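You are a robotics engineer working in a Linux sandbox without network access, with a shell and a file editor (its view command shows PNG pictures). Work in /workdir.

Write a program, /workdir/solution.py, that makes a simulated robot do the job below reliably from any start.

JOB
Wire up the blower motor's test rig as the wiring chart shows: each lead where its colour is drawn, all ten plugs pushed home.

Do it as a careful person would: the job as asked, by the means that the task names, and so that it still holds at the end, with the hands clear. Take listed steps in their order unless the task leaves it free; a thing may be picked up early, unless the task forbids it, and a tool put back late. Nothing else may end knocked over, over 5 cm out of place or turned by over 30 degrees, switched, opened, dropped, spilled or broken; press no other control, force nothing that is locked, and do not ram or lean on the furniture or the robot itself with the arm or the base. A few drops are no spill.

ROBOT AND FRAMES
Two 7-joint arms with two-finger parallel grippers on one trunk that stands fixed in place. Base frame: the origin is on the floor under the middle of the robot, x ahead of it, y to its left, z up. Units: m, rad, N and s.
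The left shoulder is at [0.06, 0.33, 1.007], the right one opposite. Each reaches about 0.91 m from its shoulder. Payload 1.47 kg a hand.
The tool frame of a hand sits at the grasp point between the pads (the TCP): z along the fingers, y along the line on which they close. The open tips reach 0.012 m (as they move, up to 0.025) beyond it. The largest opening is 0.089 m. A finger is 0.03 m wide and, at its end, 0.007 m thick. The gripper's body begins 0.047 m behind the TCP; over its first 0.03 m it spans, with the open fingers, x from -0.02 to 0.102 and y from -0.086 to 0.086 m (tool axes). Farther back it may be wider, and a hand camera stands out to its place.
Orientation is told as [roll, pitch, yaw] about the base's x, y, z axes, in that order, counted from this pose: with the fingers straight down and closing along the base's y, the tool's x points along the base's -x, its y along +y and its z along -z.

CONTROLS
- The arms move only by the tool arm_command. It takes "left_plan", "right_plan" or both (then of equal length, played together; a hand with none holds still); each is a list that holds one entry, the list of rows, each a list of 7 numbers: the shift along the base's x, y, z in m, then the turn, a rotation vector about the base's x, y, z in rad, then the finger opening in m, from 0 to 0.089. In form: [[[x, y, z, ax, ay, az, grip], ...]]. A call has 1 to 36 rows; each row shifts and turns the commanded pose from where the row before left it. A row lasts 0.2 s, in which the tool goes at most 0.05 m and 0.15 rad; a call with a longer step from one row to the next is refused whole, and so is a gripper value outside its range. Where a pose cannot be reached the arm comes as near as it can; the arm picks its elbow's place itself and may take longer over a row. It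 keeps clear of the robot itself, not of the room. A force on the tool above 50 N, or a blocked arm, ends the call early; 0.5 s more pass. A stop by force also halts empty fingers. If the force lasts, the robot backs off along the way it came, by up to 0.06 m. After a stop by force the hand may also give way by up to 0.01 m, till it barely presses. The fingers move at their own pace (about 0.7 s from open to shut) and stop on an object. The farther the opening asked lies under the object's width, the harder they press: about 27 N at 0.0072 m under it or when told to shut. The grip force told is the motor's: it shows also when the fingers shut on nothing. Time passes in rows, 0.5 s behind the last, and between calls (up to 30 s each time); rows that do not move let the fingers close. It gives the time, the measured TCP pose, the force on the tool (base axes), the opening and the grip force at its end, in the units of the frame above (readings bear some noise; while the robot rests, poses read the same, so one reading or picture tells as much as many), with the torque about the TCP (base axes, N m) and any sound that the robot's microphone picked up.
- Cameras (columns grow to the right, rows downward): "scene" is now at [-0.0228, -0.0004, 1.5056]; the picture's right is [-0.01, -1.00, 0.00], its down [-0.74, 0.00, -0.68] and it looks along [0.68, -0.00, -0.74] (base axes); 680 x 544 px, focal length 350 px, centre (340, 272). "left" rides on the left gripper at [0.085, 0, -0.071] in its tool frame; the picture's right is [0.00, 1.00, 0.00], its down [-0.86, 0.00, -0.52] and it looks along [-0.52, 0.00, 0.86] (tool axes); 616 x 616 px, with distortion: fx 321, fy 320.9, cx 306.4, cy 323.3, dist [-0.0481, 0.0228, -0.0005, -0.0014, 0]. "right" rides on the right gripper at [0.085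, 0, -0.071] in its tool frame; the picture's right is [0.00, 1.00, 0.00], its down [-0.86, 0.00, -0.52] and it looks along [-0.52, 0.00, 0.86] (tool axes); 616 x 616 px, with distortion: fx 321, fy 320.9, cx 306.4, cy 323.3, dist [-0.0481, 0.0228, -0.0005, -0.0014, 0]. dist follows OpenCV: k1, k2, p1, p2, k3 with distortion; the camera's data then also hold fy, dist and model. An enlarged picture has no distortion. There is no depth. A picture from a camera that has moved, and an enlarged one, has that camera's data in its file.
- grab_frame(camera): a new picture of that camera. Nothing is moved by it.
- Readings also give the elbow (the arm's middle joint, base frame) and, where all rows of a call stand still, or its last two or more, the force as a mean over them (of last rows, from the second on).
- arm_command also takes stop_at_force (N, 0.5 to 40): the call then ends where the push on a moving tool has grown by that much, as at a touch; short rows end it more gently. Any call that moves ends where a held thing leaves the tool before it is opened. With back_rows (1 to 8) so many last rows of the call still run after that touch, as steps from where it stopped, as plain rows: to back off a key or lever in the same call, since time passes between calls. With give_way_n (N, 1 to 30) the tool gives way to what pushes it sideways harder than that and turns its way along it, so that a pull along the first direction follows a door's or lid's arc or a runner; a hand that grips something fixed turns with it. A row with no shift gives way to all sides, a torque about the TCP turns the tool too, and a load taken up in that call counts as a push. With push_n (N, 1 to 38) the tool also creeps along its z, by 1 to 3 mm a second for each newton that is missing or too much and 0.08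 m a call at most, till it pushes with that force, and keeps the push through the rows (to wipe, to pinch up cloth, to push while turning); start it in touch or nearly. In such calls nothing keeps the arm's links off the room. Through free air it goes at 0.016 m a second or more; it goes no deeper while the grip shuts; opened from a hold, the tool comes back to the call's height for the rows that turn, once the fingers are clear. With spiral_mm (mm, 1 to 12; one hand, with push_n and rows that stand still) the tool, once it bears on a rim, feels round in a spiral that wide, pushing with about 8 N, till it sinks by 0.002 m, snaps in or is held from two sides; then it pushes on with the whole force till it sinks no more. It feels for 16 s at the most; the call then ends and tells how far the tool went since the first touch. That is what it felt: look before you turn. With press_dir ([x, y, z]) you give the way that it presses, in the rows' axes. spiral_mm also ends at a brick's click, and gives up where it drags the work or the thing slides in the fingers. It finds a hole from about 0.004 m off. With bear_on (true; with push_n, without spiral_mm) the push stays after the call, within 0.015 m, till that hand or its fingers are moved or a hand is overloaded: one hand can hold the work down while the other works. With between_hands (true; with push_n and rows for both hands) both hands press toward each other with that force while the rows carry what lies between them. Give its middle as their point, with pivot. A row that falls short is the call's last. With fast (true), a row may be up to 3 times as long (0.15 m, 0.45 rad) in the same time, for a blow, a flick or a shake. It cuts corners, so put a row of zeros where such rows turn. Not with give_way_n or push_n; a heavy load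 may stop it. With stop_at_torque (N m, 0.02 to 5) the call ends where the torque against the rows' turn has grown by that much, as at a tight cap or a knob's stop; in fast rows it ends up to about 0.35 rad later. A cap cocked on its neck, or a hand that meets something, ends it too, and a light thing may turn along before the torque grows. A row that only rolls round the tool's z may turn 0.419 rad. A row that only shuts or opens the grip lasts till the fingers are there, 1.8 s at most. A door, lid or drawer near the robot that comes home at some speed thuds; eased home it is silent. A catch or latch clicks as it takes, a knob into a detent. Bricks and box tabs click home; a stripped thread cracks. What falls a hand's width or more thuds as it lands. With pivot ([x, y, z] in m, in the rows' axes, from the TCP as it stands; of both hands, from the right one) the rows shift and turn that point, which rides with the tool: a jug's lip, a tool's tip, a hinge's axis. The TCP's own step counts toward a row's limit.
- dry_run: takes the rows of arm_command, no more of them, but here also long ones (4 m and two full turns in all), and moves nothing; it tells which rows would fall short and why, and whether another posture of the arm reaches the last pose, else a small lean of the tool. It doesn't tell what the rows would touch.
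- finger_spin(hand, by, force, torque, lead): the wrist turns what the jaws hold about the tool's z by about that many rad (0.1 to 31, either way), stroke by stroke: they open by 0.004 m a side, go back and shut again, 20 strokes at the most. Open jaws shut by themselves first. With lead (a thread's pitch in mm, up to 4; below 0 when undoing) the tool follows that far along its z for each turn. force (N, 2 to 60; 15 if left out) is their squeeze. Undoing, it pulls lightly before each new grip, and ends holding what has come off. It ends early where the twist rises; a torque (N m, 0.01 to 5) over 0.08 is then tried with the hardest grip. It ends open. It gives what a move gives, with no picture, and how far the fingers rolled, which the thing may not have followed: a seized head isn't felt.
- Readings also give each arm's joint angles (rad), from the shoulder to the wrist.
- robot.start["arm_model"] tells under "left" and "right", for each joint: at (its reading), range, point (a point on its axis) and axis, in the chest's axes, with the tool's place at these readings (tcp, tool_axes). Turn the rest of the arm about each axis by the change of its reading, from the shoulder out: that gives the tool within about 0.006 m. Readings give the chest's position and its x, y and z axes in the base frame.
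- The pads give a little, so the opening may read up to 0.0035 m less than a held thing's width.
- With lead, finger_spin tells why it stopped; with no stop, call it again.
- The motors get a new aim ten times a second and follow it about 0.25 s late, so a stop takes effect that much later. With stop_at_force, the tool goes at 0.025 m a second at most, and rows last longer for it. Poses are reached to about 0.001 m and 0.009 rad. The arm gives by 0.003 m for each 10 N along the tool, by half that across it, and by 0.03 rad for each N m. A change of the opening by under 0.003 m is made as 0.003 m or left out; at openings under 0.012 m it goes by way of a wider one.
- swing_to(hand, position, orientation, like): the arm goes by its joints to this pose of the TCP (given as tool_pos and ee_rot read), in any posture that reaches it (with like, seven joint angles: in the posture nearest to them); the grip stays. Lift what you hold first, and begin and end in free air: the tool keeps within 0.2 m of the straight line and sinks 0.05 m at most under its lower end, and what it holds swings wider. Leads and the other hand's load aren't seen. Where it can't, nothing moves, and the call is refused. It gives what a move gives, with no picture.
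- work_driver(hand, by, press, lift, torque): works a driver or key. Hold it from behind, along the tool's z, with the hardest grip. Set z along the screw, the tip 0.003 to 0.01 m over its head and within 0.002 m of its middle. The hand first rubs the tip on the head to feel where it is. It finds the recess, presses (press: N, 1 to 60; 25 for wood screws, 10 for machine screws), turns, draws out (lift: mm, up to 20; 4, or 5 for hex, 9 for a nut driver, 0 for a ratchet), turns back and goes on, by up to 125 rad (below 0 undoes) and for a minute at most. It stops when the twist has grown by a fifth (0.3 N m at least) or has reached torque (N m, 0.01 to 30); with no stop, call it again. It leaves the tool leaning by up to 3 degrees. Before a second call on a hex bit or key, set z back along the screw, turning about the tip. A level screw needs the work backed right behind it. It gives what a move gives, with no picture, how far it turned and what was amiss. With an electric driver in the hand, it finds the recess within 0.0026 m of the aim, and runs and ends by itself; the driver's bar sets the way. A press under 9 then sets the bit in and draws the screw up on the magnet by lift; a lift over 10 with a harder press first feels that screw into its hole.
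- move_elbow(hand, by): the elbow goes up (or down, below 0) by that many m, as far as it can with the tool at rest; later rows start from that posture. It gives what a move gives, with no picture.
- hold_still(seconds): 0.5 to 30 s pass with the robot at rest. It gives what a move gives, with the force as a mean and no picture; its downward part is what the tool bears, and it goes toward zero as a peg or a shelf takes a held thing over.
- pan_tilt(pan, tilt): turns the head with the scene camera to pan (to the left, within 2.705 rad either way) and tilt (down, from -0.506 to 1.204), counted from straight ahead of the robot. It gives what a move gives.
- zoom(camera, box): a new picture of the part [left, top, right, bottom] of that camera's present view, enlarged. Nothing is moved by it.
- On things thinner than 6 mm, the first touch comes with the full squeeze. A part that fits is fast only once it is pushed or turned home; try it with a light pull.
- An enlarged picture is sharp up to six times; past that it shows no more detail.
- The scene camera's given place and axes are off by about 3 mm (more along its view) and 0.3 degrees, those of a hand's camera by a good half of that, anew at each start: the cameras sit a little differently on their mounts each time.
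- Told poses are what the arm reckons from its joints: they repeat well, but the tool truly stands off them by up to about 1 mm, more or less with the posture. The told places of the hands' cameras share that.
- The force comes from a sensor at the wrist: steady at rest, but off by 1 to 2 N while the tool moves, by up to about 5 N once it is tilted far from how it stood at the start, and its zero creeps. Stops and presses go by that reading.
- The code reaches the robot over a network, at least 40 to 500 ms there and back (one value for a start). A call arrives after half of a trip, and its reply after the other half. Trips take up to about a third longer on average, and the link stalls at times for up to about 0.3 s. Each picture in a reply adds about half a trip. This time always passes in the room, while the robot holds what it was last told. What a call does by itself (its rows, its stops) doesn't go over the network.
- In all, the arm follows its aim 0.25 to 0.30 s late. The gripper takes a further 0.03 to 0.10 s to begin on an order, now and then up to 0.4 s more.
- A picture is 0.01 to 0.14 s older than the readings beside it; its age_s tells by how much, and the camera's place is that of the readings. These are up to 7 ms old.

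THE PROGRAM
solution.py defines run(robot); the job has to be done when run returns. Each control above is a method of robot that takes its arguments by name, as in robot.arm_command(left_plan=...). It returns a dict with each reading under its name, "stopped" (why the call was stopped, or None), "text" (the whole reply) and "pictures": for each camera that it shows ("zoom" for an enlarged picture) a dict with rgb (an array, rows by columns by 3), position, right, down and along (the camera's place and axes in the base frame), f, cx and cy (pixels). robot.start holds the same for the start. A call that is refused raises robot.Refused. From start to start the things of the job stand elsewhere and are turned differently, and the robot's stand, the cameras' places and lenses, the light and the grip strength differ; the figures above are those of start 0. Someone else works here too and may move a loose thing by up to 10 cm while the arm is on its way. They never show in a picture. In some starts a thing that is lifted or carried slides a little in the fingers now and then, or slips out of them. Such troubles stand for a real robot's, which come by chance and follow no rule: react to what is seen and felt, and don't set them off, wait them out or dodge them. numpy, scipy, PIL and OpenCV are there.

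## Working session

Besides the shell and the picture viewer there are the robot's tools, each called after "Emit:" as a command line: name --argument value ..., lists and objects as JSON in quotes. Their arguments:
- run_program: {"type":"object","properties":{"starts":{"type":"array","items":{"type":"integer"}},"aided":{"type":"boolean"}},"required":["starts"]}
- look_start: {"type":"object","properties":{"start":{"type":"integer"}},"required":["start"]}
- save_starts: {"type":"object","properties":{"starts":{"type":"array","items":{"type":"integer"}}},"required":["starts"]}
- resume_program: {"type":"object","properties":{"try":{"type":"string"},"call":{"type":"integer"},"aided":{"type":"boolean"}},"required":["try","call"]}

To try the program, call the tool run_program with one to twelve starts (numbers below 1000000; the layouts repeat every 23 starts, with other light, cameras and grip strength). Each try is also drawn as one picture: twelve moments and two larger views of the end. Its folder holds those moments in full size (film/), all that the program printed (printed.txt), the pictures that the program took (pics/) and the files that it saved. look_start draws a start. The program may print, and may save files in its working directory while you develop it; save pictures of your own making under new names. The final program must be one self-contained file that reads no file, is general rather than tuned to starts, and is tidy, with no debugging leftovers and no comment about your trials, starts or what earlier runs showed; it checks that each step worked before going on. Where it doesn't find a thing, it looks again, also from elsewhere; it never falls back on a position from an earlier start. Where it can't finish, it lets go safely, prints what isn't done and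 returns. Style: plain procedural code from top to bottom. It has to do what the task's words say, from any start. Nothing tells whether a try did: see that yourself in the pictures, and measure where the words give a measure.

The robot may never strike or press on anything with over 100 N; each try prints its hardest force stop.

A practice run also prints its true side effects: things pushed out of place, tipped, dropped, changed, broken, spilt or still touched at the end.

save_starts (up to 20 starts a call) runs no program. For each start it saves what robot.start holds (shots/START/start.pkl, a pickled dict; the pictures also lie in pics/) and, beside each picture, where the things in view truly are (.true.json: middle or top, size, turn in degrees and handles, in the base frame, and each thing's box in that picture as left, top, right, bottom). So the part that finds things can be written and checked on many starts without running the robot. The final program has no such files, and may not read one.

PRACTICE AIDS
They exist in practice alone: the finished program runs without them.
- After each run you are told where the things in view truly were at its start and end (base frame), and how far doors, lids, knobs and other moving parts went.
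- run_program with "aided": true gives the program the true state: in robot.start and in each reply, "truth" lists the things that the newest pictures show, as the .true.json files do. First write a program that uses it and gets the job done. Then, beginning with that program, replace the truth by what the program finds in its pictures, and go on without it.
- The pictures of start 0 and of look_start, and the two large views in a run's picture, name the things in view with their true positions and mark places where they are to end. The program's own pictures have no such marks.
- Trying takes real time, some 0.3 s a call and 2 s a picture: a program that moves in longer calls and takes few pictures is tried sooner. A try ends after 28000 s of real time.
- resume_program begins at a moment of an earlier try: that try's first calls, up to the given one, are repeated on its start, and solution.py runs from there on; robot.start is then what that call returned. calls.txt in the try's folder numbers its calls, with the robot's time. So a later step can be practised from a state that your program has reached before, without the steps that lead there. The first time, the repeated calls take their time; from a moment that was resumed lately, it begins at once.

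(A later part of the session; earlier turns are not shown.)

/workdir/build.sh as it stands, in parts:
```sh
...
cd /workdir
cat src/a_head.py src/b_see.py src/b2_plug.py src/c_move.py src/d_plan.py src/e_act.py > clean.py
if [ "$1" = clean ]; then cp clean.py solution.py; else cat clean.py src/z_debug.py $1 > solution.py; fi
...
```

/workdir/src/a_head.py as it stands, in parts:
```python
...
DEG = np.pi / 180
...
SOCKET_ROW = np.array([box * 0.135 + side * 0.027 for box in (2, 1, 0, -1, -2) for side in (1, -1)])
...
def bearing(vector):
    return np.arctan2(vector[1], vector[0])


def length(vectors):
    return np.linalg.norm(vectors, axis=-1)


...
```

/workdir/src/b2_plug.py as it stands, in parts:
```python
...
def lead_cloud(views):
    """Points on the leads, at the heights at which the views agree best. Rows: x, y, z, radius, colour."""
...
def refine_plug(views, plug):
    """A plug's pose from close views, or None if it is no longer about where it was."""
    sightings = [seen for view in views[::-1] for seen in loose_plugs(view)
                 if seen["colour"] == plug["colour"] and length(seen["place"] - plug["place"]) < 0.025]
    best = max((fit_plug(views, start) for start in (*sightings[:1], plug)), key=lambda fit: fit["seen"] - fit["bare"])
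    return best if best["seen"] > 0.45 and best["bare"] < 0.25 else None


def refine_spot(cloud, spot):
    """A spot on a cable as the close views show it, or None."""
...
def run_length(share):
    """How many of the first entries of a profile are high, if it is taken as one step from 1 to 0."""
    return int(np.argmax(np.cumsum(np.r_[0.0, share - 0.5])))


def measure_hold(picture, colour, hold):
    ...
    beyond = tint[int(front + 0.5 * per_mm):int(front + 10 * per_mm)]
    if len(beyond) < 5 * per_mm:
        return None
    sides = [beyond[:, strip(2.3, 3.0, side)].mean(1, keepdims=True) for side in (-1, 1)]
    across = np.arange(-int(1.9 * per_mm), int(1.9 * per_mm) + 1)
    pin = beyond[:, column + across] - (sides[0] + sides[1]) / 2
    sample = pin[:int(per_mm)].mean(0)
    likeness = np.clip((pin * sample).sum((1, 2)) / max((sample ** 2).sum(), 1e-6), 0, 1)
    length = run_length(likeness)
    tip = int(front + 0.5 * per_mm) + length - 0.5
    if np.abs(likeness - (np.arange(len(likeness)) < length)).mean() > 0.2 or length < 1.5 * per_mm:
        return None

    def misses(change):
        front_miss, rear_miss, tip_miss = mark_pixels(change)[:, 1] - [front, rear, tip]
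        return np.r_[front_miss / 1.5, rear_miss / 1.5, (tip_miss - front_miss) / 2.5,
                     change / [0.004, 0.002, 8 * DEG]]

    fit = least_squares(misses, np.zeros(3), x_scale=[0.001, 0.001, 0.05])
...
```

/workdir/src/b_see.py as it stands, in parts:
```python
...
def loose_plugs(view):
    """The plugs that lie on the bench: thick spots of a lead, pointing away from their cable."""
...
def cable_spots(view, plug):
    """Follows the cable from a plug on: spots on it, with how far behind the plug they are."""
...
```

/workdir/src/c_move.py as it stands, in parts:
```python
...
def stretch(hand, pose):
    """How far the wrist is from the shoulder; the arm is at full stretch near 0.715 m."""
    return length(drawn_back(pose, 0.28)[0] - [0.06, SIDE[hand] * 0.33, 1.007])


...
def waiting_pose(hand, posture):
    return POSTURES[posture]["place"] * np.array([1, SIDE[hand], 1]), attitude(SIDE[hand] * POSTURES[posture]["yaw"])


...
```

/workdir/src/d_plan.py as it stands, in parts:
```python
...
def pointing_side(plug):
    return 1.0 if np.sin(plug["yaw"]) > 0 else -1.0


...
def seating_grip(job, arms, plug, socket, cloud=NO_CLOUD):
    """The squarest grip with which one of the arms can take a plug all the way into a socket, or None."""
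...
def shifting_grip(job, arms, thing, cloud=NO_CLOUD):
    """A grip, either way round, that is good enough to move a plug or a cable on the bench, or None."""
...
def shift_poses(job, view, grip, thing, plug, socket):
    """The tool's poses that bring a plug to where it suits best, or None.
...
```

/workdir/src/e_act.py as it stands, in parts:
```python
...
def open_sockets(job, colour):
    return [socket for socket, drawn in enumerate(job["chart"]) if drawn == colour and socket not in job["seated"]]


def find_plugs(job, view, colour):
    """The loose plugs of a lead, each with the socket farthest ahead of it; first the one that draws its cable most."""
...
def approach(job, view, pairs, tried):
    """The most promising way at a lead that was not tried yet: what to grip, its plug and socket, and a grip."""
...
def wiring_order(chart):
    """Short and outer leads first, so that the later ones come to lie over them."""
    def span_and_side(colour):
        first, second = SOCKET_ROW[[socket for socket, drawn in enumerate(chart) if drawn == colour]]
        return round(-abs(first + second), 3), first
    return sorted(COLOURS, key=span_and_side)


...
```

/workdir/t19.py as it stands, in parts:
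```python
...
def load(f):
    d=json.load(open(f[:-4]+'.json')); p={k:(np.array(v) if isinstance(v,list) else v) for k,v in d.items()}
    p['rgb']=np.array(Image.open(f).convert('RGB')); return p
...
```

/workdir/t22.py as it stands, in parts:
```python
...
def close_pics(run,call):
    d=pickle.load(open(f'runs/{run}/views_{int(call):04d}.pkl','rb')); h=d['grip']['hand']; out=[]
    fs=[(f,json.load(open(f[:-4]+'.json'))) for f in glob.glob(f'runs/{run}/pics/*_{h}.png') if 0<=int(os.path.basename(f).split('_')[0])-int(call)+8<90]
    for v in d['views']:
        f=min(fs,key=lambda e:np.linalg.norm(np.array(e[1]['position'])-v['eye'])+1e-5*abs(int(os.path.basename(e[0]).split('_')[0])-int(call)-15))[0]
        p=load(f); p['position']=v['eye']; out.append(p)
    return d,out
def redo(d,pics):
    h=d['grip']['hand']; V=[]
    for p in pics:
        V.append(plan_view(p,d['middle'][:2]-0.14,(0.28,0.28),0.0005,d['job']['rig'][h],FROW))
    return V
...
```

```bash
cd /workdir && cat src/e_act.py src/z_debug.py
```

```text
# ---------------------------------------------------------------- taking, shifting and seating a plug

def close_views(job, grip, middle):
    """Three views of the place of a grip. The hand ends straight over it."""
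    hand, (place, axes) = grip["hand"], drawn_back(grip["pose"], 0.10)
    park(job, hand, grip["posture"])
    steps = [turn(Z, grip["yaw"]) @ [ahead, side, 0.0] for ahead in (0.05, 0.0) for side in (0.06, -0.06)]
    aside = min(((place + step, axes) for step in steps),
                key=lambda pose: hits_rig(job, hand, pose, 0.03) + max(stretch(hand, pose), 0.69))
    views = []
    for poses in (way_in(job, grip)[:-1] + [aside], [(place, axes)], [drawn_back(grip["pose"], 0.065)]):
        move(job, hand, poses, grip["opening"])
        views.append(hand_view(job, hand, middle))
    return views


def let_go(job, hand, opening=0.024):
    set_grip(job, hand, opening)
    move(job, hand, [drawn_back(pose_of(job, hand), 0.07)], opening)


def take(job, grip, width):
    """Comes down on a grip and shuts the fingers; True if they hold something of about that width."""
    hand, pose, opening = grip["hand"], grip["pose"], grip["opening"]
    if Rotation.from_matrix(pose_of(job, hand)[1] @ pose[1].T).magnitude() > 30 * DEG:
        move(job, hand, [drawn_back(pose_of(job, hand), 0.035), *way_in(job, grip)], opening)
    if move(job, hand, [drawn_back(pose, 0.065)], opening):
        if not (move(job, hand, [drawn_back(pose, 0.012)], opening, guard=4.0)
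                and move(job, hand, [pose], opening, step=0.002, guard=4.0)):
            move(job, hand, [drawn_back(pose_of(job, hand), 0.001)], opening)
        there = length(pose_of(job, hand)[0] - pose[0]) < 0.007 - grip["floor"] / 2
        if there and -0.0035 < set_grip(job, hand, 0.0) - width < 0.003:
            return True
    let_go(job, hand, opening)
    return False


def holds(job, hand):
    return job["now"][hand + "_finger_gap"] > 0.0015


def put_down(job, hand):
    """Lowers what the hand holds onto the bench, away from the boxes, and lets go."""
    rig = job["rig"][hand]
    place, axes = pose_of(job, hand)
    if holds(job, hand):
        x, y, height = to_rig(rig, place)
        move(job, hand, [(from_rig(rig, [min(x, CARRY_LANE - 0.015), y, height]), axes)], 0.0, guard=GUARD)
        low = np.r_[pose_of(job, hand)[0][:2], rig["bench"] + FINGER_REACH + 0.006]
        move(job, hand, [(low, axes)], 0.0, guard=GUARD)
    let_go(job, hand)


def shift(job, view, grip, thing, plug, socket):
    """Moves a plug, held by itself or by its cable, to where it can be gripped squarely; True if that was done."""
    hand, poses = grip["hand"], shift_poses(job, view, grip, thing, plug, socket)
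    if poses is None or not take(job, grip, 2 * (CABLE_RADIUS if "behind" in thing else BODY_HALF_WIDTH)):
        return False
    if move(job, hand, poses[:2], 0.0, guard=GUARD):
        move(job, hand, poses[2:], 0.0, guard=GUARD)
        let_go(job, hand, grip["opening"])
        return True
    put_down(job, hand)
    return False


def check_hold(job, hand, colour, expected):
    """The hold as the hand's camera shows it now, or None if the picture doesn't tell."""
    return measure_hold(zoom(job, hand, HOLD_WINDOW), colour, expected)


def feed(job, hand, hold, socket):
    """Feeds the pin into a socket in short steps until it snaps home. Gives way to side forces; wiggles if it jams."""
    entry, axis = socket_place(job["rig"][hand], socket), heading(job["rig"][hand]["yaw"])
    tip = hold["offset"] + hold["turn"][0] * (BODY_HALF_LENGTH + PIN_LENGTH)
    rest = call(job, "hold_still", seconds=0.6)
    heard, wiggles, way = len(job["sounds"]), list(WIGGLE), None
    for _ in range(40):
        place, axes = pose_of(job, hand)
        force, torque = (np.subtract(job["now"][hand + name], rest[hand + name])
                         for name in ("_contact_force", "_ft_torque"))
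        inside = (place + axes @ tip - entry) @ turn(Z, job["rig"][hand]["yaw"])
        depth, push = inside[0], -force @ axis
        if "snap" in job["sounds"][heard:]:
            job["seated"].add(socket)
            job["aims"][hand].append(np.clip(inside[1:], -0.0025, 0.0025))
            play(job, hand, [[*map(float, force * COMPLIANCE), 0.0, 0.0, 0.0, 0.0]])
            return "home"
        if not holds(job, hand) or (push > 14.0 and depth < 0.004):
            return "missed"
        if depth > PIN_LENGTH + 0.005 or (push > 23.0 and not wiggles):
            break
        lever = entry + axis * max(depth, 0.0) / 2 - place
        sideways = force + axis * push
        step = np.clip(sideways * COMPLIANCE, -0.0015, 0.0015)
        if push > 23.0:
            way = way or (1.0 if sideways[2] > 0 else -1.0)
            rise, veer = wiggles.pop(0)
            spin = way * rise * np.cross(axis, Z) + veer * Z
        else:
            moment = torque - np.cross(lever, force)
            moment -= axis * (moment @ axis)
            spin = np.clip(0.12 * np.sign(moment) * np.maximum(np.abs(moment) - 0.03, 0.0), -0.02, 0.02)
            step += axis * (0.0025 if length(sideways) < 4.0 else 0.0008)
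        play(job, hand, [[*map(float, step - np.cross(spin, lever)), *map(float, spin), 0.0]] + [[0.0] * 7] * 2)
    return "stuck"


def draw_out(job, hand, hold, socket, roll):
    """Draws the pin straight back until it is free of the socket. The first move also takes the load off the arm."""
    axis, free = heading(job["rig"][hand]["yaw"]), socket_pose(job, hand, hold, socket, roll, 0.006)[0]
    for _ in range(2):
        place, axes = pose_of(job, hand)
        move(job, hand, [(place + axis * ((free - place) @ axis), axes)], 0.0, step=0.004)


def insert(job, hand, hold, socket, roll, searched):
    """Tries the held plug in a socket, at each of the searched spots round the aim; True once it is home."""
    if hits_rig(job, hand, socket_pose(job, hand, hold, socket, roll, -PIN_LENGTH + 0.002), 0.012):
        return False
    for aside in np.mean(job["aims"][hand], 0) + searched:
        if not move(job, hand, [socket_pose(job, hand, hold, socket, roll, 0.004, aside)], 0.0, guard=GUARD):
            return False
        outcome = feed(job, hand, hold, socket)
        if outcome == "home":
            return True
        draw_out(job, hand, hold, socket, roll)
        job["in doubt"] |= not holds(job, hand)
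        if outcome == "stuck" or not holds(job, hand):
            return False
    return False


def seat(job, grip, plug, socket):
    """Takes a plug from the bench and pushes it home in a socket; True if it snapped in."""
    hand, colour, roll = grip["hand"], plug["colour"], grip["roll"]
    if not take(job, grip, 2 * BODY_HALF_WIDTH):
        return False
    place, axes = pose_of(job, hand)
    expected = dict(grip["hold"], offset=axes.T @ (plug["place"] - place) * [1, 0, 1])
    lifted = move(job, hand, [drawn_back((place, axes), 0.02)], 0.0, guard=GUARD)
    hold = check_hold(job, hand, colour, expected) or expected
    poses = [drawn_back((place, axes), 0.06), route(job, grip, plug, hold, socket)[0]]
    for searched in (SEARCH[:1], SEARCH):
        if not (lifted and holds(job, hand) and move(job, hand, poses, 0.0, guard=GUARD)):
            break
        hold = check_hold(job, hand, colour, expected) or hold
        if not move(job, hand, route(job, grip, plug, hold, socket)[1:], 0.0, guard=GUARD):
            break
        if insert(job, hand, hold, socket, roll, searched):
            let_go(job, hand)
            return True
        poses = [socket_pose(job, hand, hold, socket, roll, 0.05, (0.0, CARRY_HEIGHT - SOCKET_HEIGHT))]
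    put_down(job, hand)
    return False


# ---------------------------------------------------------------- checking the sockets

def standing_out(view, rig, socket, colour):
    """How far a plug of this colour stands out of a socket, or None if there is none in it."""
    own, gaps, size = COLOURS.index(colour), np.arange(-0.004, PIN_LENGTH + 0.002, 0.001), len(view["labels"])
    covered = [view["labels"][paint(plug_outline(view, socket_place(rig, socket) - (gap + BODY_HALF_LENGTH)
                                                 * heading(rig["yaw"]), rig["yaw"], 0.0, 0.0), 0, size) > 0]
               for gap in gaps]
    best = np.argmax([(labels == own).sum() - 2 * (labels == BARE).sum() for labels in covered])
    return gaps[best] if (covered[best] == own).sum() > 0.6 * max((covered[best] != UNSEEN).sum(), 300) else None


def push_home(job, hand, socket, gap):
    """Grips a plug that stands out of its socket and pushes it in."""
    roll = socket_roll(job, hand, USUAL_HOLD, socket)
    pose = socket_pose(job, hand, USUAL_HOLD, socket, roll, gap - PIN_LENGTH)
    grip = {"hand": hand, "pose": pose, "opening": 0.022, "yaw": 0.0, "floor": DEEP}
    if take(job, grip, 2 * BODY_HALF_WIDTH):
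        feed(job, hand, USUAL_HOLD, socket)
        let_go(job, hand)


def check_sockets(job):
    """Looks at all sockets from above, keeps as seated only the plugs that are home, and pushes in the others."""
    job["sounds"], job["in doubt"] = "", False
    for hand in HANDS:
        rig, gaps = job["rig"][hand], {}
        for socket in range(len(SOCKET_ROW)):
            place = socket_place(rig, socket)
            if SIDE[hand] * place[1] > 0:
                pose = (place + [-0.07, SIDE[hand] * 0.04, 0.12], attitude(SIDE[hand] * 90 * DEG))
                move(job, hand, [pose], 0.024)
                gaps[socket] = standing_out(hand_view(job, hand, place), rig, socket, job["chart"][socket])
        usual = np.median([0.0] + [gap for gap in gaps.values() if gap is not None and gap < 0.004])
        job["seated"] -= set(gaps)
        job["seated"] |= {socket for socket, gap in gaps.items() if gap is not None and gap < usual + 0.004}
        for socket, gap in gaps.items():
            if gap is not None and socket not in job["seated"]:
                push_home(job, hand, socket, gap - usual)
        park(job, hand)


# ---------------------------------------------------------------- the job

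def open_sockets(job, colour):
    return [socket for socket, drawn in enumerate(job["chart"]) if drawn == colour and socket not in job["seated"]]


def find_plugs(job, view, colour):
    """The loose plugs of a lead, each with the socket farthest ahead of it; first the one that draws its cable most."""
    rig, sockets = job["rig"]["scene"], open_sockets(job, colour)
    plugs = sorted((plug for plug in loose_plugs(view) if plug["colour"] == colour), key=lambda plug: -plug["area"])
    if len(plugs) < len(sockets):
        known = [plug["place"] for plug in plugs] + [socket_place(rig, partner(job, sockets[0]))]
        plugs += filter(None, [cable_end(view, colour, known[0])])
    pairs = [(plug, max(sockets, key=lambda socket: pointing_side(plug) * SOCKET_ROW[socket]))
             for plug in plugs[:len(sockets)]]
    return sorted(pairs, key=lambda pair: pointing_side(pair[0]) * (pair[0]["place"] - socket_place(rig, pair[1]))[1])


def approach(job, view, pairs, tried):
    """The most promising way at a lead that was not tried yet: what to grip, its plug and socket, and a grip."""
    things = [(thing, plug, socket) for plug, socket in pairs for thing in (plug, *cable_spots(view, plug)[1::4])]
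    for thing, plug, socket in sorted(things, key=lambda entry: entry[0].get("behind", 0.0) > 0.13):
        hands = [hand for hand in HANDS
                 if not any(hand == used and length(place - thing["place"]) < 0.015 for used, place in tried)]
        grip = (thing is plug and seating_grip(job, list(product(hands, POSTURES)), plug, socket)
                or shifting_grip(job, list(product(hands, ["elbow out"])), thing))
        if grip is not None:
            return thing, plug, socket, grip
    return None


def work_on(job, view, thing, plug, socket, grip):
    """Looks closely, then seats the plug, or else shifts it by itself or by its cable; True if that worked."""
    views = close_views(job, grip, thing["place"])
    arms, cloud = [(grip["hand"], job["posture"][grip["hand"]])], lead_cloud(views)
    spots = [spot for spot in cable_spots(view, plug) if abs(spot["behind"] - thing.get("behind", 0.0)) < 0.07]
    things = [refine_spot(cloud, spot) for spot in spots]
    if thing is plug:
        plug = refine_plug(views, plug)
        if plug is None:
            return False
        grip = seating_grip(job, arms, plug, socket, cloud)
        if grip is not None:
            return seat(job, grip, plug, socket)
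        things.insert(0, plug)
    for thing in filter(None, things):
        grip = shifting_grip(job, arms, thing, cloud)
        if grip is not None:
            return shift(job, view, grip, thing, plug, socket)
    return False


def wire_lead(job, colour):
    """Works on one lead until both its plugs are seated, or no way at it is left."""
    tried = []
    for _ in range(14):
        if job["in doubt"] or "pop" in job["sounds"]:
            check_sockets(job)
        if not open_sockets(job, colour):
            return
        view = bench_view(job)
        way = approach(job, view, find_plugs(job, view, colour), tried)
        if way is None:
            return
        thing, _, _, grip = way
        tried = [] if work_on(job, view, *way) else tried + [(grip["hand"], thing["place"])]
        park(job, grip["hand"])


def wiring_order(chart):
    """Short and outer leads first, so that the later ones come to lie over them."""
    def span_and_side(colour):
        first, second = SOCKET_ROW[[socket for socket, drawn in enumerate(chart) if drawn == colour]]
        return round(-abs(first + second), 3), first
    return sorted(COLOURS, key=span_and_side)


def run(robot):
    job = {"robot": robot, "now": dict(robot.start), "sounds": "", "rig": {}, "seated": set(), "in doubt": False,
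           "posture": {hand: "elbow out" for hand in HANDS}, "aims": {hand: [np.zeros(2)] for hand in HANDS},
           "bias": {camera: np.zeros(3) for camera in ("scene", *HANDS)}}
    for hand in HANDS:
        if not swing(job, hand, "elbow out"):
            park(job, hand)
    if not (survey(job) and calibrate(job)):
        print("Not done: the rig or its chart was not found, so nothing is wired.")
        return
    for _ in range(3):
        for colour in wiring_order(job["chart"]):
            wire_lead(job, colour)
        check_sockets(job)
        if len(job["seated"]) == len(SOCKET_ROW):
            break
    missing = [f"{colour} plug in socket {socket + 1}" for socket, colour in enumerate(job["chart"])
               if socket not in job["seated"]]
    print("Not done: " + ", ".join(missing) if missing else "All ten plugs are home.")


# ======== debugging wrapper (development only)
import pickle as _pk, functools as _ft, time as _time, traceback as _tb
np.set_printoptions(precision=1, suppress=True, linewidth=200)
_LOG = open('log.txt', 'w', buffering=1); _J = {}; _N = [0]; _EV = []
def _log(*a):
    print(f"[{_J['job']['now'].get('clock',0):6.1f} c{_N[0]}]" if _J else '', *a, file=_LOG)
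def _true(colour, near):
    T = [t for t in (_J['job']['now'].get('truth') or []) if t['name'] == colour + ' plug']
    if not T: return None
    t = min(T, key=lambda t: np.linalg.norm(np.array(t['centre']) - near))
    if np.linalg.norm(np.array(t['centre']) - near) > 0.06: return None
    R = plug_axes((t['yaw'] + 90) * DEG, (t['tilt'] - 90) * DEG)
    return np.array(t['centre']) - R[:, 0] * 0.0085, wrap((t['yaw'] + 90) * DEG), (t['tilt'] - 90) * DEG
def _plug(p):
    if p is None: return 'None'
    s = f"{p['colour']} {p['place']*1e3} yaw {p['yaw']/DEG:.0f} pitch {p['pitch']/DEG:.0f}"
    if 'seen' in p: s += f" seen {p['seen']:.2f} bare {p['bare']:.2f}"
    t = _true(p['colour'], p['place'])
    if t and 'behind' not in p: s += f" ERR {(p['place']-t[0])*1e3} {wrap(p['yaw']-t[1])/DEG:.0f} {(p['pitch']-t[2])/DEG:.0f}"
    return s
def _grip(g):
    if not g: return 'None'
    e = Rotation.from_matrix(g['pose'][1] @ np.diag([-1., 1, -1])).as_euler('xyz') / DEG
    return f"{g['hand']} {g['posture'][6:]} {g['pose'][0]*1e3} rpy {e} op {g['opening']*1e3:.0f} fl {g['floor']*1e3:.0f} off {g['hold']['offset'][::2]*1e3} roll {g.get('roll',0)/DEG:.0f}"
def _wrap(name, before=None, after=None):
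    f = globals()[name]
    @_ft.wraps(f)
    def g(*a, **k):
        if before: before(*a, **k)
        r = f(*a, **k)
        if after: after(r, *a, **k)
        return r
    globals()[name] = g
def _ev(s): _EV.append(s); _log('EVENT', s)
def _call(r, job, control, **k):
    _J['job'] = job
    h = 'left' if 'left_plan' in k else 'right' if 'right_plan' in k else k.get('hand')
    if r.get('stopped') or r.get('heard'):
        _log('   !', control, (r.get('stopped') or '').replace('stopped in ','')[:52], r.get('heard'), h and (np.array(r[h+'_tool_pos'])*1e3, r[h+'_contact_force'], r[h+'_finger_gap']))
    if _J.get('feed') and h:
        hold, socket, colour = _J['feed']; p, R = pose_of(job, h)
        tip = p + R @ (hold['offset'] + hold['turn'][0] * 0.032) - socket_place(job['rig'][h], socket)
        t = _true(colour, p)
        _log('      f', tip*1e3, 'F', np.array(r[h+'_contact_force']), 'T', r[h+'_ft_torque'], t and f"true d{t[0][0]*1e3+32-690:.1f} p{t[2]/DEG:.0f} y{t[1]/DEG:.0f} off{R.T@(t[0]-p)*1e3}")
_wrap('call', after=_call)
class _Robot:
    def __init__(s, r): s.r = r; s.start = r.start; s.Refused = r.Refused
    def __getattr__(s, n):
        def f(**k):
            _N[0] += 1
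            return getattr(s.r, n)(**k)
        return f
def _cal(r, job):
    for c in ('left', 'right', 'scene'): _log('rig', c, job['rig'][c]['origin']*1e3, f"yaw {job['rig'][c]['yaw']/DEG:.2f}", 'bias', job['bias'][c]*1e3)
_wrap('calibrate', after=_cal)
_wrap('feel_bench', after=lambda r, job, hand, view, e: _log('felt', hand, f'{r*1e3:.1f} expected {e*1e3:.1f}'))
def _save(name, obj):
    _pk.dump(obj, open(f'{name}_{_N[0]:04d}.pkl', 'wb'))
def _state(job): return {k: v for k, v in job.items() if k not in ('robot', 'now', 'scene')} | {'now': {k: v for k, v in job['now'].items() if k != 'pictures'}}
_wrap('find_plugs', after=lambda r, job, view, colour: (_log('== find', colour, *['\n      ' + _plug(p) + f' -> {s}' + ('' if 'area' in p else ' GUESS') for p, s in r]), _save('job', _state(job) | {'view': {k: v for k, v in view.items() if k != 'tint'}})))
_wrap('approach', after=lambda r, *a: (_log('approach', r and (r[0].get('behind', 'plug'), r[0]['place']*1e3)), r or _ev('NOWAY')))
_wrap('standing_out', after=lambda r, view, rig, socket, colour: (_log('socket', socket, colour, r and round(r*1e3)), _save('sock', {'view': {k: v for k, v in view.items() if k != 'tint'}, 'rig': rig, 'socket': socket, 'colour': colour})))
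_wrap('check_sockets', after=lambda r, job: _ev(f"check{len(job['seated'])}"))
_wrap('push_home', after=lambda r, job, hand, socket, gap: _ev(f'push{socket}'))
_wrap('work_on', before=lambda *a: _J.update(n=len(_EV)), after=lambda r, *a: len(_EV) > _J['n'] or _ev('look'))
def _views(r, job, grip, middle):
    _save('views', {'views': [{k: v for k, v in w.items() if k not in ('tint', 'leads', 'plugs')} for w in r], 'grip': grip, 'middle': middle, 'job': _state(job)})
_wrap('close_views', after=_views)
_wrap('refine_plug', after=lambda r, views, plug: (_log('refined', _plug(r)), r is None and _ev('lost')))
_wrap('seating_grip', after=lambda r, job, arms, plug, socket, views=(): _log('seating_grip', socket, _grip(r), 'dry', _J.pop('dry', 0)))
_wrap('shifting_grip', after=lambda r, job, hands, thing, views=(): _log('shifting_grip', round(thing.get('behind', 0)*1e3), _grip(r), 'dry', _J.pop('dry', 0)))
_wrap('shift_poses', after=lambda r, *a: _log('shift to', r and r[-1][0]*1e3, 'dry', _J.pop('dry', 0)))
_wrap('set_grip', after=lambda r, job, hand, grip: grip or _J.update(gap=r))
_wrap('take', before=lambda *a: _J.update(gap=None), after=lambda r, job, grip, width: (_log('take', r, 'gap', _J['gap']), r or _ev('notake')))
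_wrap('swing', before=lambda job, hand, posture: np.abs(np.subtract(job['now'][hand+'_joint angles'], POSTURES[posture]['joints'])).max() > 0.3 and _log('   swing', hand, posture, job['now'][hand+'_joint angles']), after=lambda r, *a: r or _ev('REFUSED'))
_wrap('reachable', after=lambda r, job, hand, poses: r or _J.update(dry=_J.get('dry', 0) + 1))
_wrap('shift', after=lambda r, job, view, grip, thing, plug, socket: _ev(('shift' if thing is plug else f"cable{thing['behind']*100:.0f}") + ('' if r else 'FAIL')))
_wrap('seat', after=lambda r, job, grip, plug, socket: _ev(f"{plug['colour'][:3]}{socket}" + ('' if r else 'FAIL')))
_wrap('move', after=lambda r, job, hand, poses, *a, **k: r or _log('   move short', hand, 'at', pose_of(job, hand)[0]*1e3, 'aim', poses[-1][0]*1e3, job['now'][hand+'_joint angles']))
def _hold(r, picture, colour, hold):
    p, R = picture['tool']; t = _true(colour, p); s = ''
    if t: s = f" true off {R.T@(t[0]-p)*1e3} pitch {t[2]/DEG:.0f}"
    def d(h): return f"{h['offset']*1e3} pitch {np.arcsin((R@h['turn'].T)[2,0])/DEG:.1f}"
    _log('hold', d(hold), '->', r and d(r), s)
    _save('hold', {'picture': picture, 'colour': colour, 'hold': hold, 'true': t})
_wrap('measure_hold', after=_hold)
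_wrap('feed', before=lambda job, hand, hold, socket: _J.update(feed=(hold, socket, job['chart'][socket])),
      after=lambda r, *a: (_J.update(feed=None), _log('feed', r), r == 'home' or _ev(r)))
_run = run
def run(robot):
    t0 = _time.time()
    try: _run(_Robot(robot))
    except Exception:
        _log(_tb.format_exc()); raise
    finally: print(' '.join(_EV), f'{_time.time()-t0:.0f}s')
```

```bash
cd /workdir && python3 - <<'E'
p='src/b2_plug.py'
s=open(p).read()
s=s.replace("    length = run_length(likeness)\n    tip = int(front + 0.5 * per_mm) + length - 0.5\n    if np.abs(likeness - (np.arange(len(likeness)) < length)).mean() > 0.2 or length < 1.5 * per_mm:",
"    shown = run_length(likeness)\n    tip = int(front + 0.5 * per_mm) + shown - 0.5\n    if np.abs(likeness - (np.arange(len(likeness)) < shown)).mean() > 0.2 or shown < 1.5 * per_mm:")
open(p,'w').write(s)
E
./build.sh; cat t17.py t22.py t23.py; nproc; ls runs | tail -8; ls runs/014_start22 | head -30
```

```text
1202 clean.py
exec(open('clean.py').read())
import pickle,glob,sys,time
np.set_printoptions(precision=0,suppress=True,linewidth=200)
reachable=lambda job,hand,poses: max(stretch(hand,p) for p in poses)<0.72
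def g2s(g): return g and f"{g['hand'][0]} fl{g['floor']*1e3:.0f} yaw{g['yaw']/DEG:.0f} off{g['hold']['offset']*1e3}"
for f in sorted(glob.glob(sys.argv[1]))[:int(sys.argv[2])]:
    d=pickle.load(open(f,'rb')); job=d['job']; job.setdefault('posture',{h:'elbow out' for h in HANDS})
    if d['middle'][2]-job['rig']['scene']['bench']<0.004: continue
    views=[dict(v,leads=thick_parts(v,0.003),plugs=thick_parts(v,0.009)) for v in d['views']]
    c=[p for p in loose_plugs(views[-1]) if np.linalg.norm(p['place']-d['middle'])<0.02]
    if not c: print(f,'no plug'); continue
    t=time.time(); plug=refine_plug(views,c[0]); h=d['grip']['hand']
    so=[s for s in range(10) if job['chart'][s]==plug['colour'] and s not in job['seated']]
    so=max(so,key=lambda s:pointing_side(plug)*SOCKET_ROW[s])
    a=seating_grip(job,[(h,job['posture'][h])],plug,so,views); b=shifting_grip(job,[(h,job['posture'][h])],plug,views)
    print(f[-13:-4],plug['colour'],plug['place']*1e3,f"{plug['yaw']/DEG:.0f}",so,g2s(a),'|',g2s(b),f'{time.time()-t:.1f}s')
# RGB plan views for saved close views: t22.py run:call ...
from t19 import *
def close_pics(run,call):
    d=pickle.load(open(f'runs/{run}/views_{int(call):04d}.pkl','rb')); h=d['grip']['hand']; out=[]
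    fs=[(f,json.load(open(f[:-4]+'.json'))) for f in glob.glob(f'runs/{run}/pics/*_{h}.png') if 0<=int(os.path.basename(f).split('_')[0])-int(call)+8<90]
    for v in d['views']:
        f=min(fs,key=lambda e:np.linalg.norm(np.array(e[1]['position'])-v['eye'])+1e-5*abs(int(os.path.basename(e[0]).split('_')[0])-int(call)-15))[0]
        p=load(f); p['position']=v['eye']; out.append(p)
    return d,out
def redo(d,pics):
    h=d['grip']['hand']; V=[]
    for p in pics:
        V.append(plan_view(p,d['middle'][:2]-0.14,(0.28,0.28),0.0005,d['job']['rig'][h],FROW))
    return V
FROW=370
PAL=np.array([(0,0,255),(0,220,255),(0,170,0),(255,80,0),(0,0,0),(200,200,200),(110,110,110)],np.uint8)
if __name__=='__main__':
    rows=[]
    for a in sys.argv[1:]:
        d,pics=close_pics(*a.split(':')); V=redo(d,pics); s=np.s_[180:380,180:380]
        rows.append(np.hstack([np.uint8(np.clip(v['tint'][s][::-1,::-1,::-1]*170,0,255)) for v in V[::2]]+[PAL[v['labels'][s][::-1,::-1]] for v in V[::2]]))
    if len(rows)%2: rows.append(rows[0]*0)
    cv2.imwrite('v/a.png',np.vstack([np.hstack(rows[i:i+2]) for i in range(0,len(rows),2)]))
import t22; from t22 import *
t22.FROW=370
np.set_printoptions(precision=2,suppress=True,linewidth=200)
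def true_plugs(d):
    out=[]
    for t in d['job']['now'].get('truth') or []:
        if t['name'].endswith(' plug'):
            R=plug_axes((t['yaw']+90)*DEG,(t['tilt']-90)*DEG); out.append((t['name'][:-5],np.array(t['centre'])-R[:,0]*0.0085,R))
    return out
if __name__=='__main__':
  A=[];B=[]
  for f in sorted(glob.glob('runs/014_*/views_*.pkl'))[::2]:
    d,pics=close_pics(f.split('/')[1],f[-8:-4])
    for v in redo(d,pics)[::2]:
        lab=hue_labels(v['tint']); grey=v['tint'].mean(-1); S=[grey]
        for sp in (0.026,0.04,0.06):
            span=int(sp/v['cell'])|1
            g=cv2.morphologyEx(np.where((lab==BARE),grey,0),cv2.MORPH_CLOSE,np.ones((span,span))); S.append(grey/np.maximum(cv2.blur(g,(span//2,span//2)),0.2))
        for c,p,R in true_plugs(d):
            if p[2]>0.735: continue
            if c=='black': pts=p+lattice(np.linspace(-.009,.009,7),[-.002,0,.002],[0.006]).reshape(-1,3)@R.T
            else: pts=p+lattice(np.linspace(-.012,.012,7),[-.0115,.0115],[-0.006]).reshape(-1,3)@R.T
            if (labels_at(v,pts)==UNSEEN).any(): continue
            ce=np.round(cells_of(v,pts)).astype(int); ok=lab[ce[:,0],ce[:,1]]==BARE
            if ok.sum()<8: continue
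            if c=='black': A.append([np.percentile(s[ce[ok,0],ce[ok,1]],70) for s in S])
            elif min([np.linalg.norm(q-p) for cc,q,_ in true_plugs(d) if cc=='black']+[1])>0.06: B.append([np.percentile(s[ce[ok,0],ce[ok,1]],25) for s in S])
  print(len(A),len(B)); print(np.percentile(A,[50,90,97,100],axis=0)); print(np.percentile(B,[0,3,10,25,50],axis=0))
2
012_start22
013_start0
014_start0
014_start1
014_start15
014_start22
014_start4
014_start5
calls.txt
film
film.png
hold_0069.pkl
hold_0071.pkl
hold_0073.pkl
hold_0182.pkl
hold_0184.pkl
hold_0186.pkl
hold_0198.pkl
hold_0200.pkl
hold_0269.pkl
hold_0271.pkl
hold_0273.pkl
hold_0373.pkl
hold_0375.pkl
hold_0377.pkl
hold_0386.pkl
hold_0388.pkl
hold_0421.pkl
hold_0423.pkl
hold_0425.pkl
hold_0455.pkl
hold_0457.pkl
hold_0459.pkl
hold_0538.pkl
hold_0540.pkl
hold_0542.pkl
hold_0551.pkl
hold_0553.pkl
```

```bash
cd /workdir && cat t19.py | head -30; cat > t25.py <<'E'
# cloud heights on saved close views: t25.py run:call ...
from t22 import *
import time
np.set_printoptions(precision=0,suppress=True,linewidth=200)
reachable=lambda job,hand,poses: max(stretch(hand,p) for p in poses)<0.72
def g2s(g): return g and f"{g['hand'][0]} fl{g['floor']*1e3:.1f} rpy{Rotation.from_matrix(g['pose'][1] @ np.diag([-1., 1, -1])).as_euler('xyz')/DEG} off{g['hold']['offset']*1e3}"
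def draw_cloud(cloud,mid,grips=()):
    im=np.full((400,400,3),230,np.uint8); b=cloud[:,2].min() if len(cloud) else 0
    o=np.argsort(cloud[:,2]); c=cloud[o]
    def uv(p): return np.round(200-(p[...,:2]-mid[:2])/0.0004).astype(int)
    q=uv(c); ok=((q>=0)&(q<399)).all(1)
    col=cv2.applyColorMap(np.uint8(np.clip((c[:,2]-0.72)/0.05*255,0,255))[:,None],cv2.COLORMAP_TURBO)[:,0]
    for di in (0,1):
      for dj in (0,1): im[q[ok,0]+di,q[ok,1]+dj]=col[ok]
    for g,cl in grips:
        if not g: continue
        for s in (1,-1):
            pts=g['pose'][0]+np.array([[.015,s*g['opening']/2,.025],[-.015,s*g['opening']/2,.025],[-.015,s*(g['opening']/2+.007),.025],[.015,s*(g['opening']/2+.007),.025]])@g['pose'][1].T
            cv2.polylines(im,[uv(pts)[:,::-1].astype(np.int32)],True,cl,1)
    return im
if __name__=='__main__':
  rows=[]
  for a in sys.argv[1:]:
    d,pics=close_pics(*a.split(':')); V=redo(d,pics); job=d['job']; h=d['grip']['hand']; arms=[(h,job['posture'][h])]
    t=time.time(); cloud=lead_cloud(V); t1=time.time()-t
    c=sorted([p for p in loose_plugs(V[-1]) if length(p['place']-d['middle'])<0.02],key=lambda p:length(p['place']-d['middle'])); G=[]
    s=f'{a} n{len(cloud)} {t1:.1f}s'
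    if c and d['middle'][2]-job['rig']['scene']['bench']>0.004:
        plug=refine_plug(V,c[0])
        if plug:
            so=[k for k in range(10) if job['chart'][k]==plug['colour'] and k not in job['seated']]
            so=max(so,key=lambda k:pointing_side(plug)*SOCKET_ROW[k]); t=time.time()
            g1=seating_grip(job,arms,plug,so,cloud); g2=shifting_grip(job,arms,plug,cloud); G=[(g1,(0,0,0)),(g2,(255,0,255))]
            s+=f" {plug['colour']} {plug['place']*1e3} {plug['yaw']/DEG:.0f}\n   seat {g2s(g1)} | shift {g2s(g2)} {time.time()-t:.1f}s"
            for sp in cable_spots(V[1],plug)[:3]:
                r=refine_spot(cloud,sp); g=r and shifting_grip(job,arms,r,cloud); s+=f"\n   cable {sp['behind']*1e3:.0f} {r and r['place']*1e3} {g2s(g)}"
                if g and len(G)<3: G.append((g,(0,128,0)))
    print(s)
    v=V[1]; sl=np.s_[120:440,120:440]
    rows.append(np.hstack([cv2.resize(np.uint8(np.clip(v['tint'][sl][::-1,::-1,::-1]*170,0,255)),(400,400)),draw_cloud(cloud,d['middle'],G)]))
  if len(rows)%2: rows.append(rows[0]*0)
  cv2.imwrite('v/a.png',np.vstack([np.hstack(rows[i:i+2]) for i in range(0,len(rows),2)]))
E
python3 t25.py 014_start22:102 014_start22:654 014_start15:282 014_start15:127 014_start5:269 014_start5:615
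```

```text
# head views of a run, laid flat: python3 t19.py run:i,j,k run2:...   (indices into the list of bench views)
exec(open('clean.py').read())
import pickle,glob,sys,json,os
from PIL import Image
def load(f):
    d=json.load(open(f[:-4]+'.json')); p={k:(np.array(v) if isinstance(v,list) else v) for k,v in d.items()}
    p['rgb']=np.array(Image.open(f).convert('RGB')); return p
def head_pairs(run):
    fs=sorted(glob.glob(run+'/pics/*zoom.png'),key=lambda f:int(os.path.basename(f).split('_')[0]))
    fs=[f for f in fs if json.load(open(f[:-4]+'.json'))['position'][2]>1.3]
    n=lambda f:int(os.path.basename(f).split('_')[0]); out=[]; i=0
    while i<len(fs)-1:
        if n(fs[i+1])==n(fs[i])+1: out.append((fs[i],fs[i+1])); i+=2
        else: i+=1
    return out
def flat(pair,cell=0.0015):
    pts=lattice(np.arange(0.76,0.46,-cell),np.arange(0.62,-0.58,-cell),[0.72])
    (a,sa),(b,sb)=(resample(load(f),pts) for f in pair)
    return np.where(sa[...,None],a,b).astype(np.uint8)[...,::-1].copy()
if __name__=='__main__':
    ims=[]
    for a in sys.argv[1:]:
        run,idx=a.split(':'); P=head_pairs('runs/'+run)
        for i in (map(int,idx.split(',')) if idx else range(2,len(P))):
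            im=flat(P[i]); cv2.putText(im,f"{run} #{i} p{os.path.basename(P[i][0]).split('_')[0]}",(5,15),0,0.5,(0,0,255),1); ims.append(im)
    if len(ims)%2: ims.append(ims[0]*0)
    cv2.imwrite('v/a.png',np.vstack([np.hstack(ims[i:i+2]) for i in range(0,len(ims),2)]))Traceback (most recent call last):
  File "/workdir/t25.py", line 33, in <module>
    g1=seating_grip(job,arms,plug,so,cloud); g2=shifting_grip(job,arms,plug,cloud); G=[(g1,(0,0,0)),(g2,(255,0,255))]
                                                ~~~~~~~~~~~~~^^^^^^^^^^^^^^^^^^^^^
  File "<string>", line 855, in shifting_grip
  File "<string>", line 775, in first_workable
  File "<string>", line 552, in reachable
KeyError: 'robot'
```

```bash
cd /workdir && sed -i 's/^reachable=lambda/import t19; t19.reachable=lambda/' t25.py && python3 t25.py 014_start22:102 014_start22:654 014_start15:282 014_start15:127 014_start5:269 014_start5:615
```

```text
014_start22:102 n10414 0.1s blue [569.  91. 726.] 97
   seat None | shift l fl1.0 rpy[18.  0. 97.] off[17. -0. 25.] 0.1s
   cable 45 [574.  47. 728.] None
   cable 60 [573.  32. 728.] None
   cable 75 [571.  17. 728.] None
014_start22:654 n11886 0.1s black [550. 128. 727.] 129
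   seat None | shift l fl1.0 rpy[  0.  -6. 129.] off[17. -0. 19.] 0.0s
   cable 45 [576.  93. 723.] l fl0.7 rpy[  0.   0. 102.] off[ 0.  0. 23.]
   cable 60 [584.  80. 723.] l fl0.7 rpy[  0.   0. 120.] off[ 0.  0. 23.]
   cable 75 [592.  67. 723.] l fl0.7 rpy[  0.   0. 122.] off[ 0.  0. 23.]
014_start15:282 n9796 0.1s green [614. -33. 726.] -97
   seat None | shift None 0.1s
   cable 45 [618.  11. 723.] r fl0.7 rpy[   0.    0. -102.] off[ 0.  0. 23.]
   cable 60 [622.  26. 723.] r fl0.7 rpy[   0.    0. -106.] off[ 0.  0. 23.]
   cable 75 [626.  41. 723.] None
014_start15:127 n10993 0.1s red [ 658. -120.  726.] 83
   seat None | shift None 0.0s
   cable 45 [ 651. -169.  722.] None
   cable 60 [ 647. -181.  722.] None
   cable 75 [ 642. -196.  722.] None
014_start5:269 n13862 0.1s green [536.  28. 730.] 81
   seat None | shift None 0.1s
   cable 45 [529. -19. 736.] None
   cable 60 [525. -32. 736.] None
   cable 75 [523. -45. 736.] None
014_start5:615 n18362 0.1s black [515. -43. 726.] -154
   seat None | shift None 0.2s
   cable 45 [561. -19. 722.] None
   cable 60 [571. -17. 727.] None
   cable 75 [585. -18. 727.] None
```

View /workdir/v/a.png

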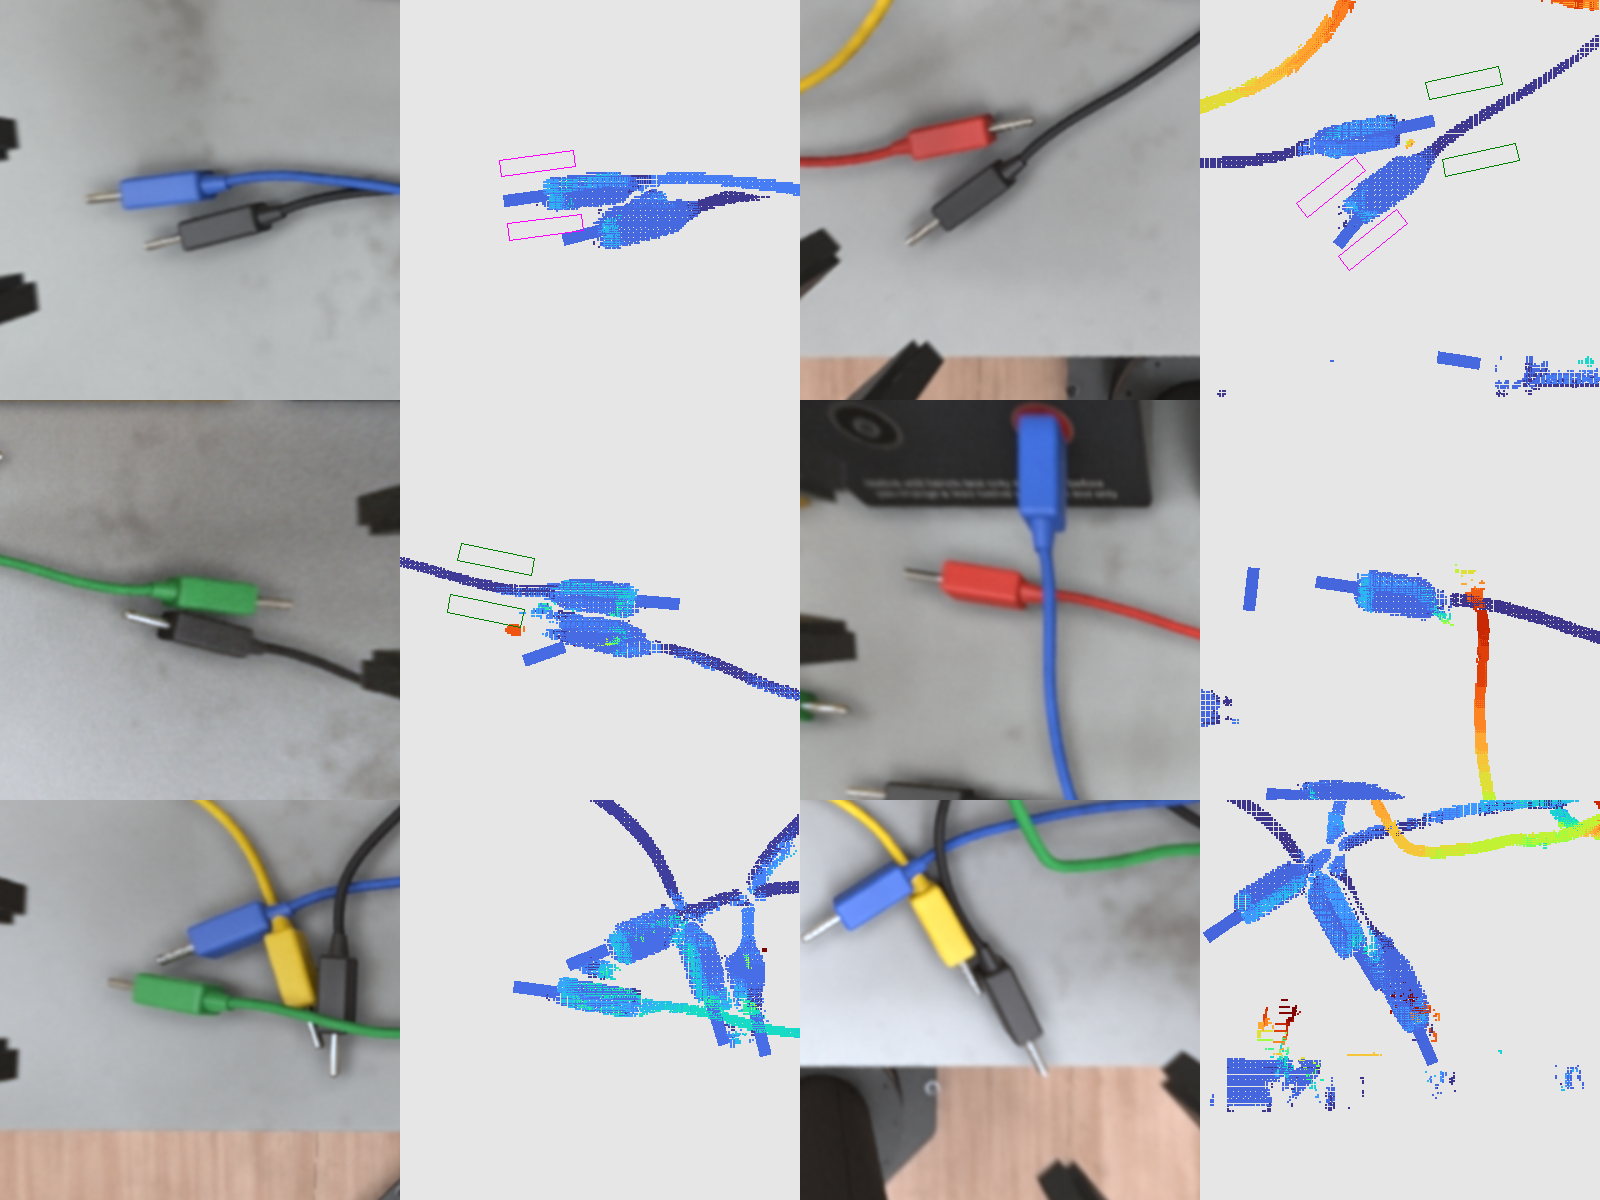

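```bash
cd /workdir && cat > t26.py <<'E'
# approach / shift_poses on saved head views
import t19; from t19 import *
import time
np.set_printoptions(precision=0,suppress=True,linewidth=200)
t19.reachable=lambda job,hand,poses: max(stretch(hand,p) for p in poses)<0.72
t19.pose_of=lambda job,hand: waiting_pose(hand,'elbow out')
def g2s(g): return g and f"{g['hand'][0]} {g['posture'][6:]} fl{g['floor']*1e3:.1f} rpy{Rotation.from_matrix(g['pose'][1] @ np.diag([-1., 1, -1])).as_euler('xyz')/DEG}"
for f in sorted(glob.glob(sys.argv[1])):
    job=pickle.load(open(f,'rb')); view=job['view']
    for colour in wiring_order(job['chart']):
        if open_sockets(job,colour): break
    t=time.time(); pairs=find_plugs(job,view,colour); w=approach(job,view,pairs,[])
    s=f"{f[5:-4]} {colour} "+' '.join(f"{p['place'][:2]*1e3}{p['yaw']/DEG:.0f}{'' if 'area' in p else '?'}>{k}" for p,k in pairs)
    if w:
        thing,plug,so,g=w; s+=f" | {thing.get('behind',0)*1e3:.0f} {g2s(g)}"
        if 'roll' not in g:
            ps=shift_poses(job,view,g,thing,plug,so); s+=f" SHIFT {thing['place'][:2]*1e3}->{ps and ps[-1][0][:2]*1e3} {ps and round(bearing(-ps[-1][1][:,0])/DEG)}"
    else: s+=' NOWAY'
    print(s,f'{time.time()-t:.1f}s')
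E
python3 t26.py 'runs/014_start1*/job_*.pkl' | cut -c1-170
```

```text
Traceback (most recent call last):
  File "/workdir/t26.py", line 9, in <module>
    job=pickle.load(open(f,'rb')); view=job['view']
                                        ~~~^^^^^^^^
KeyError: 'view'
```

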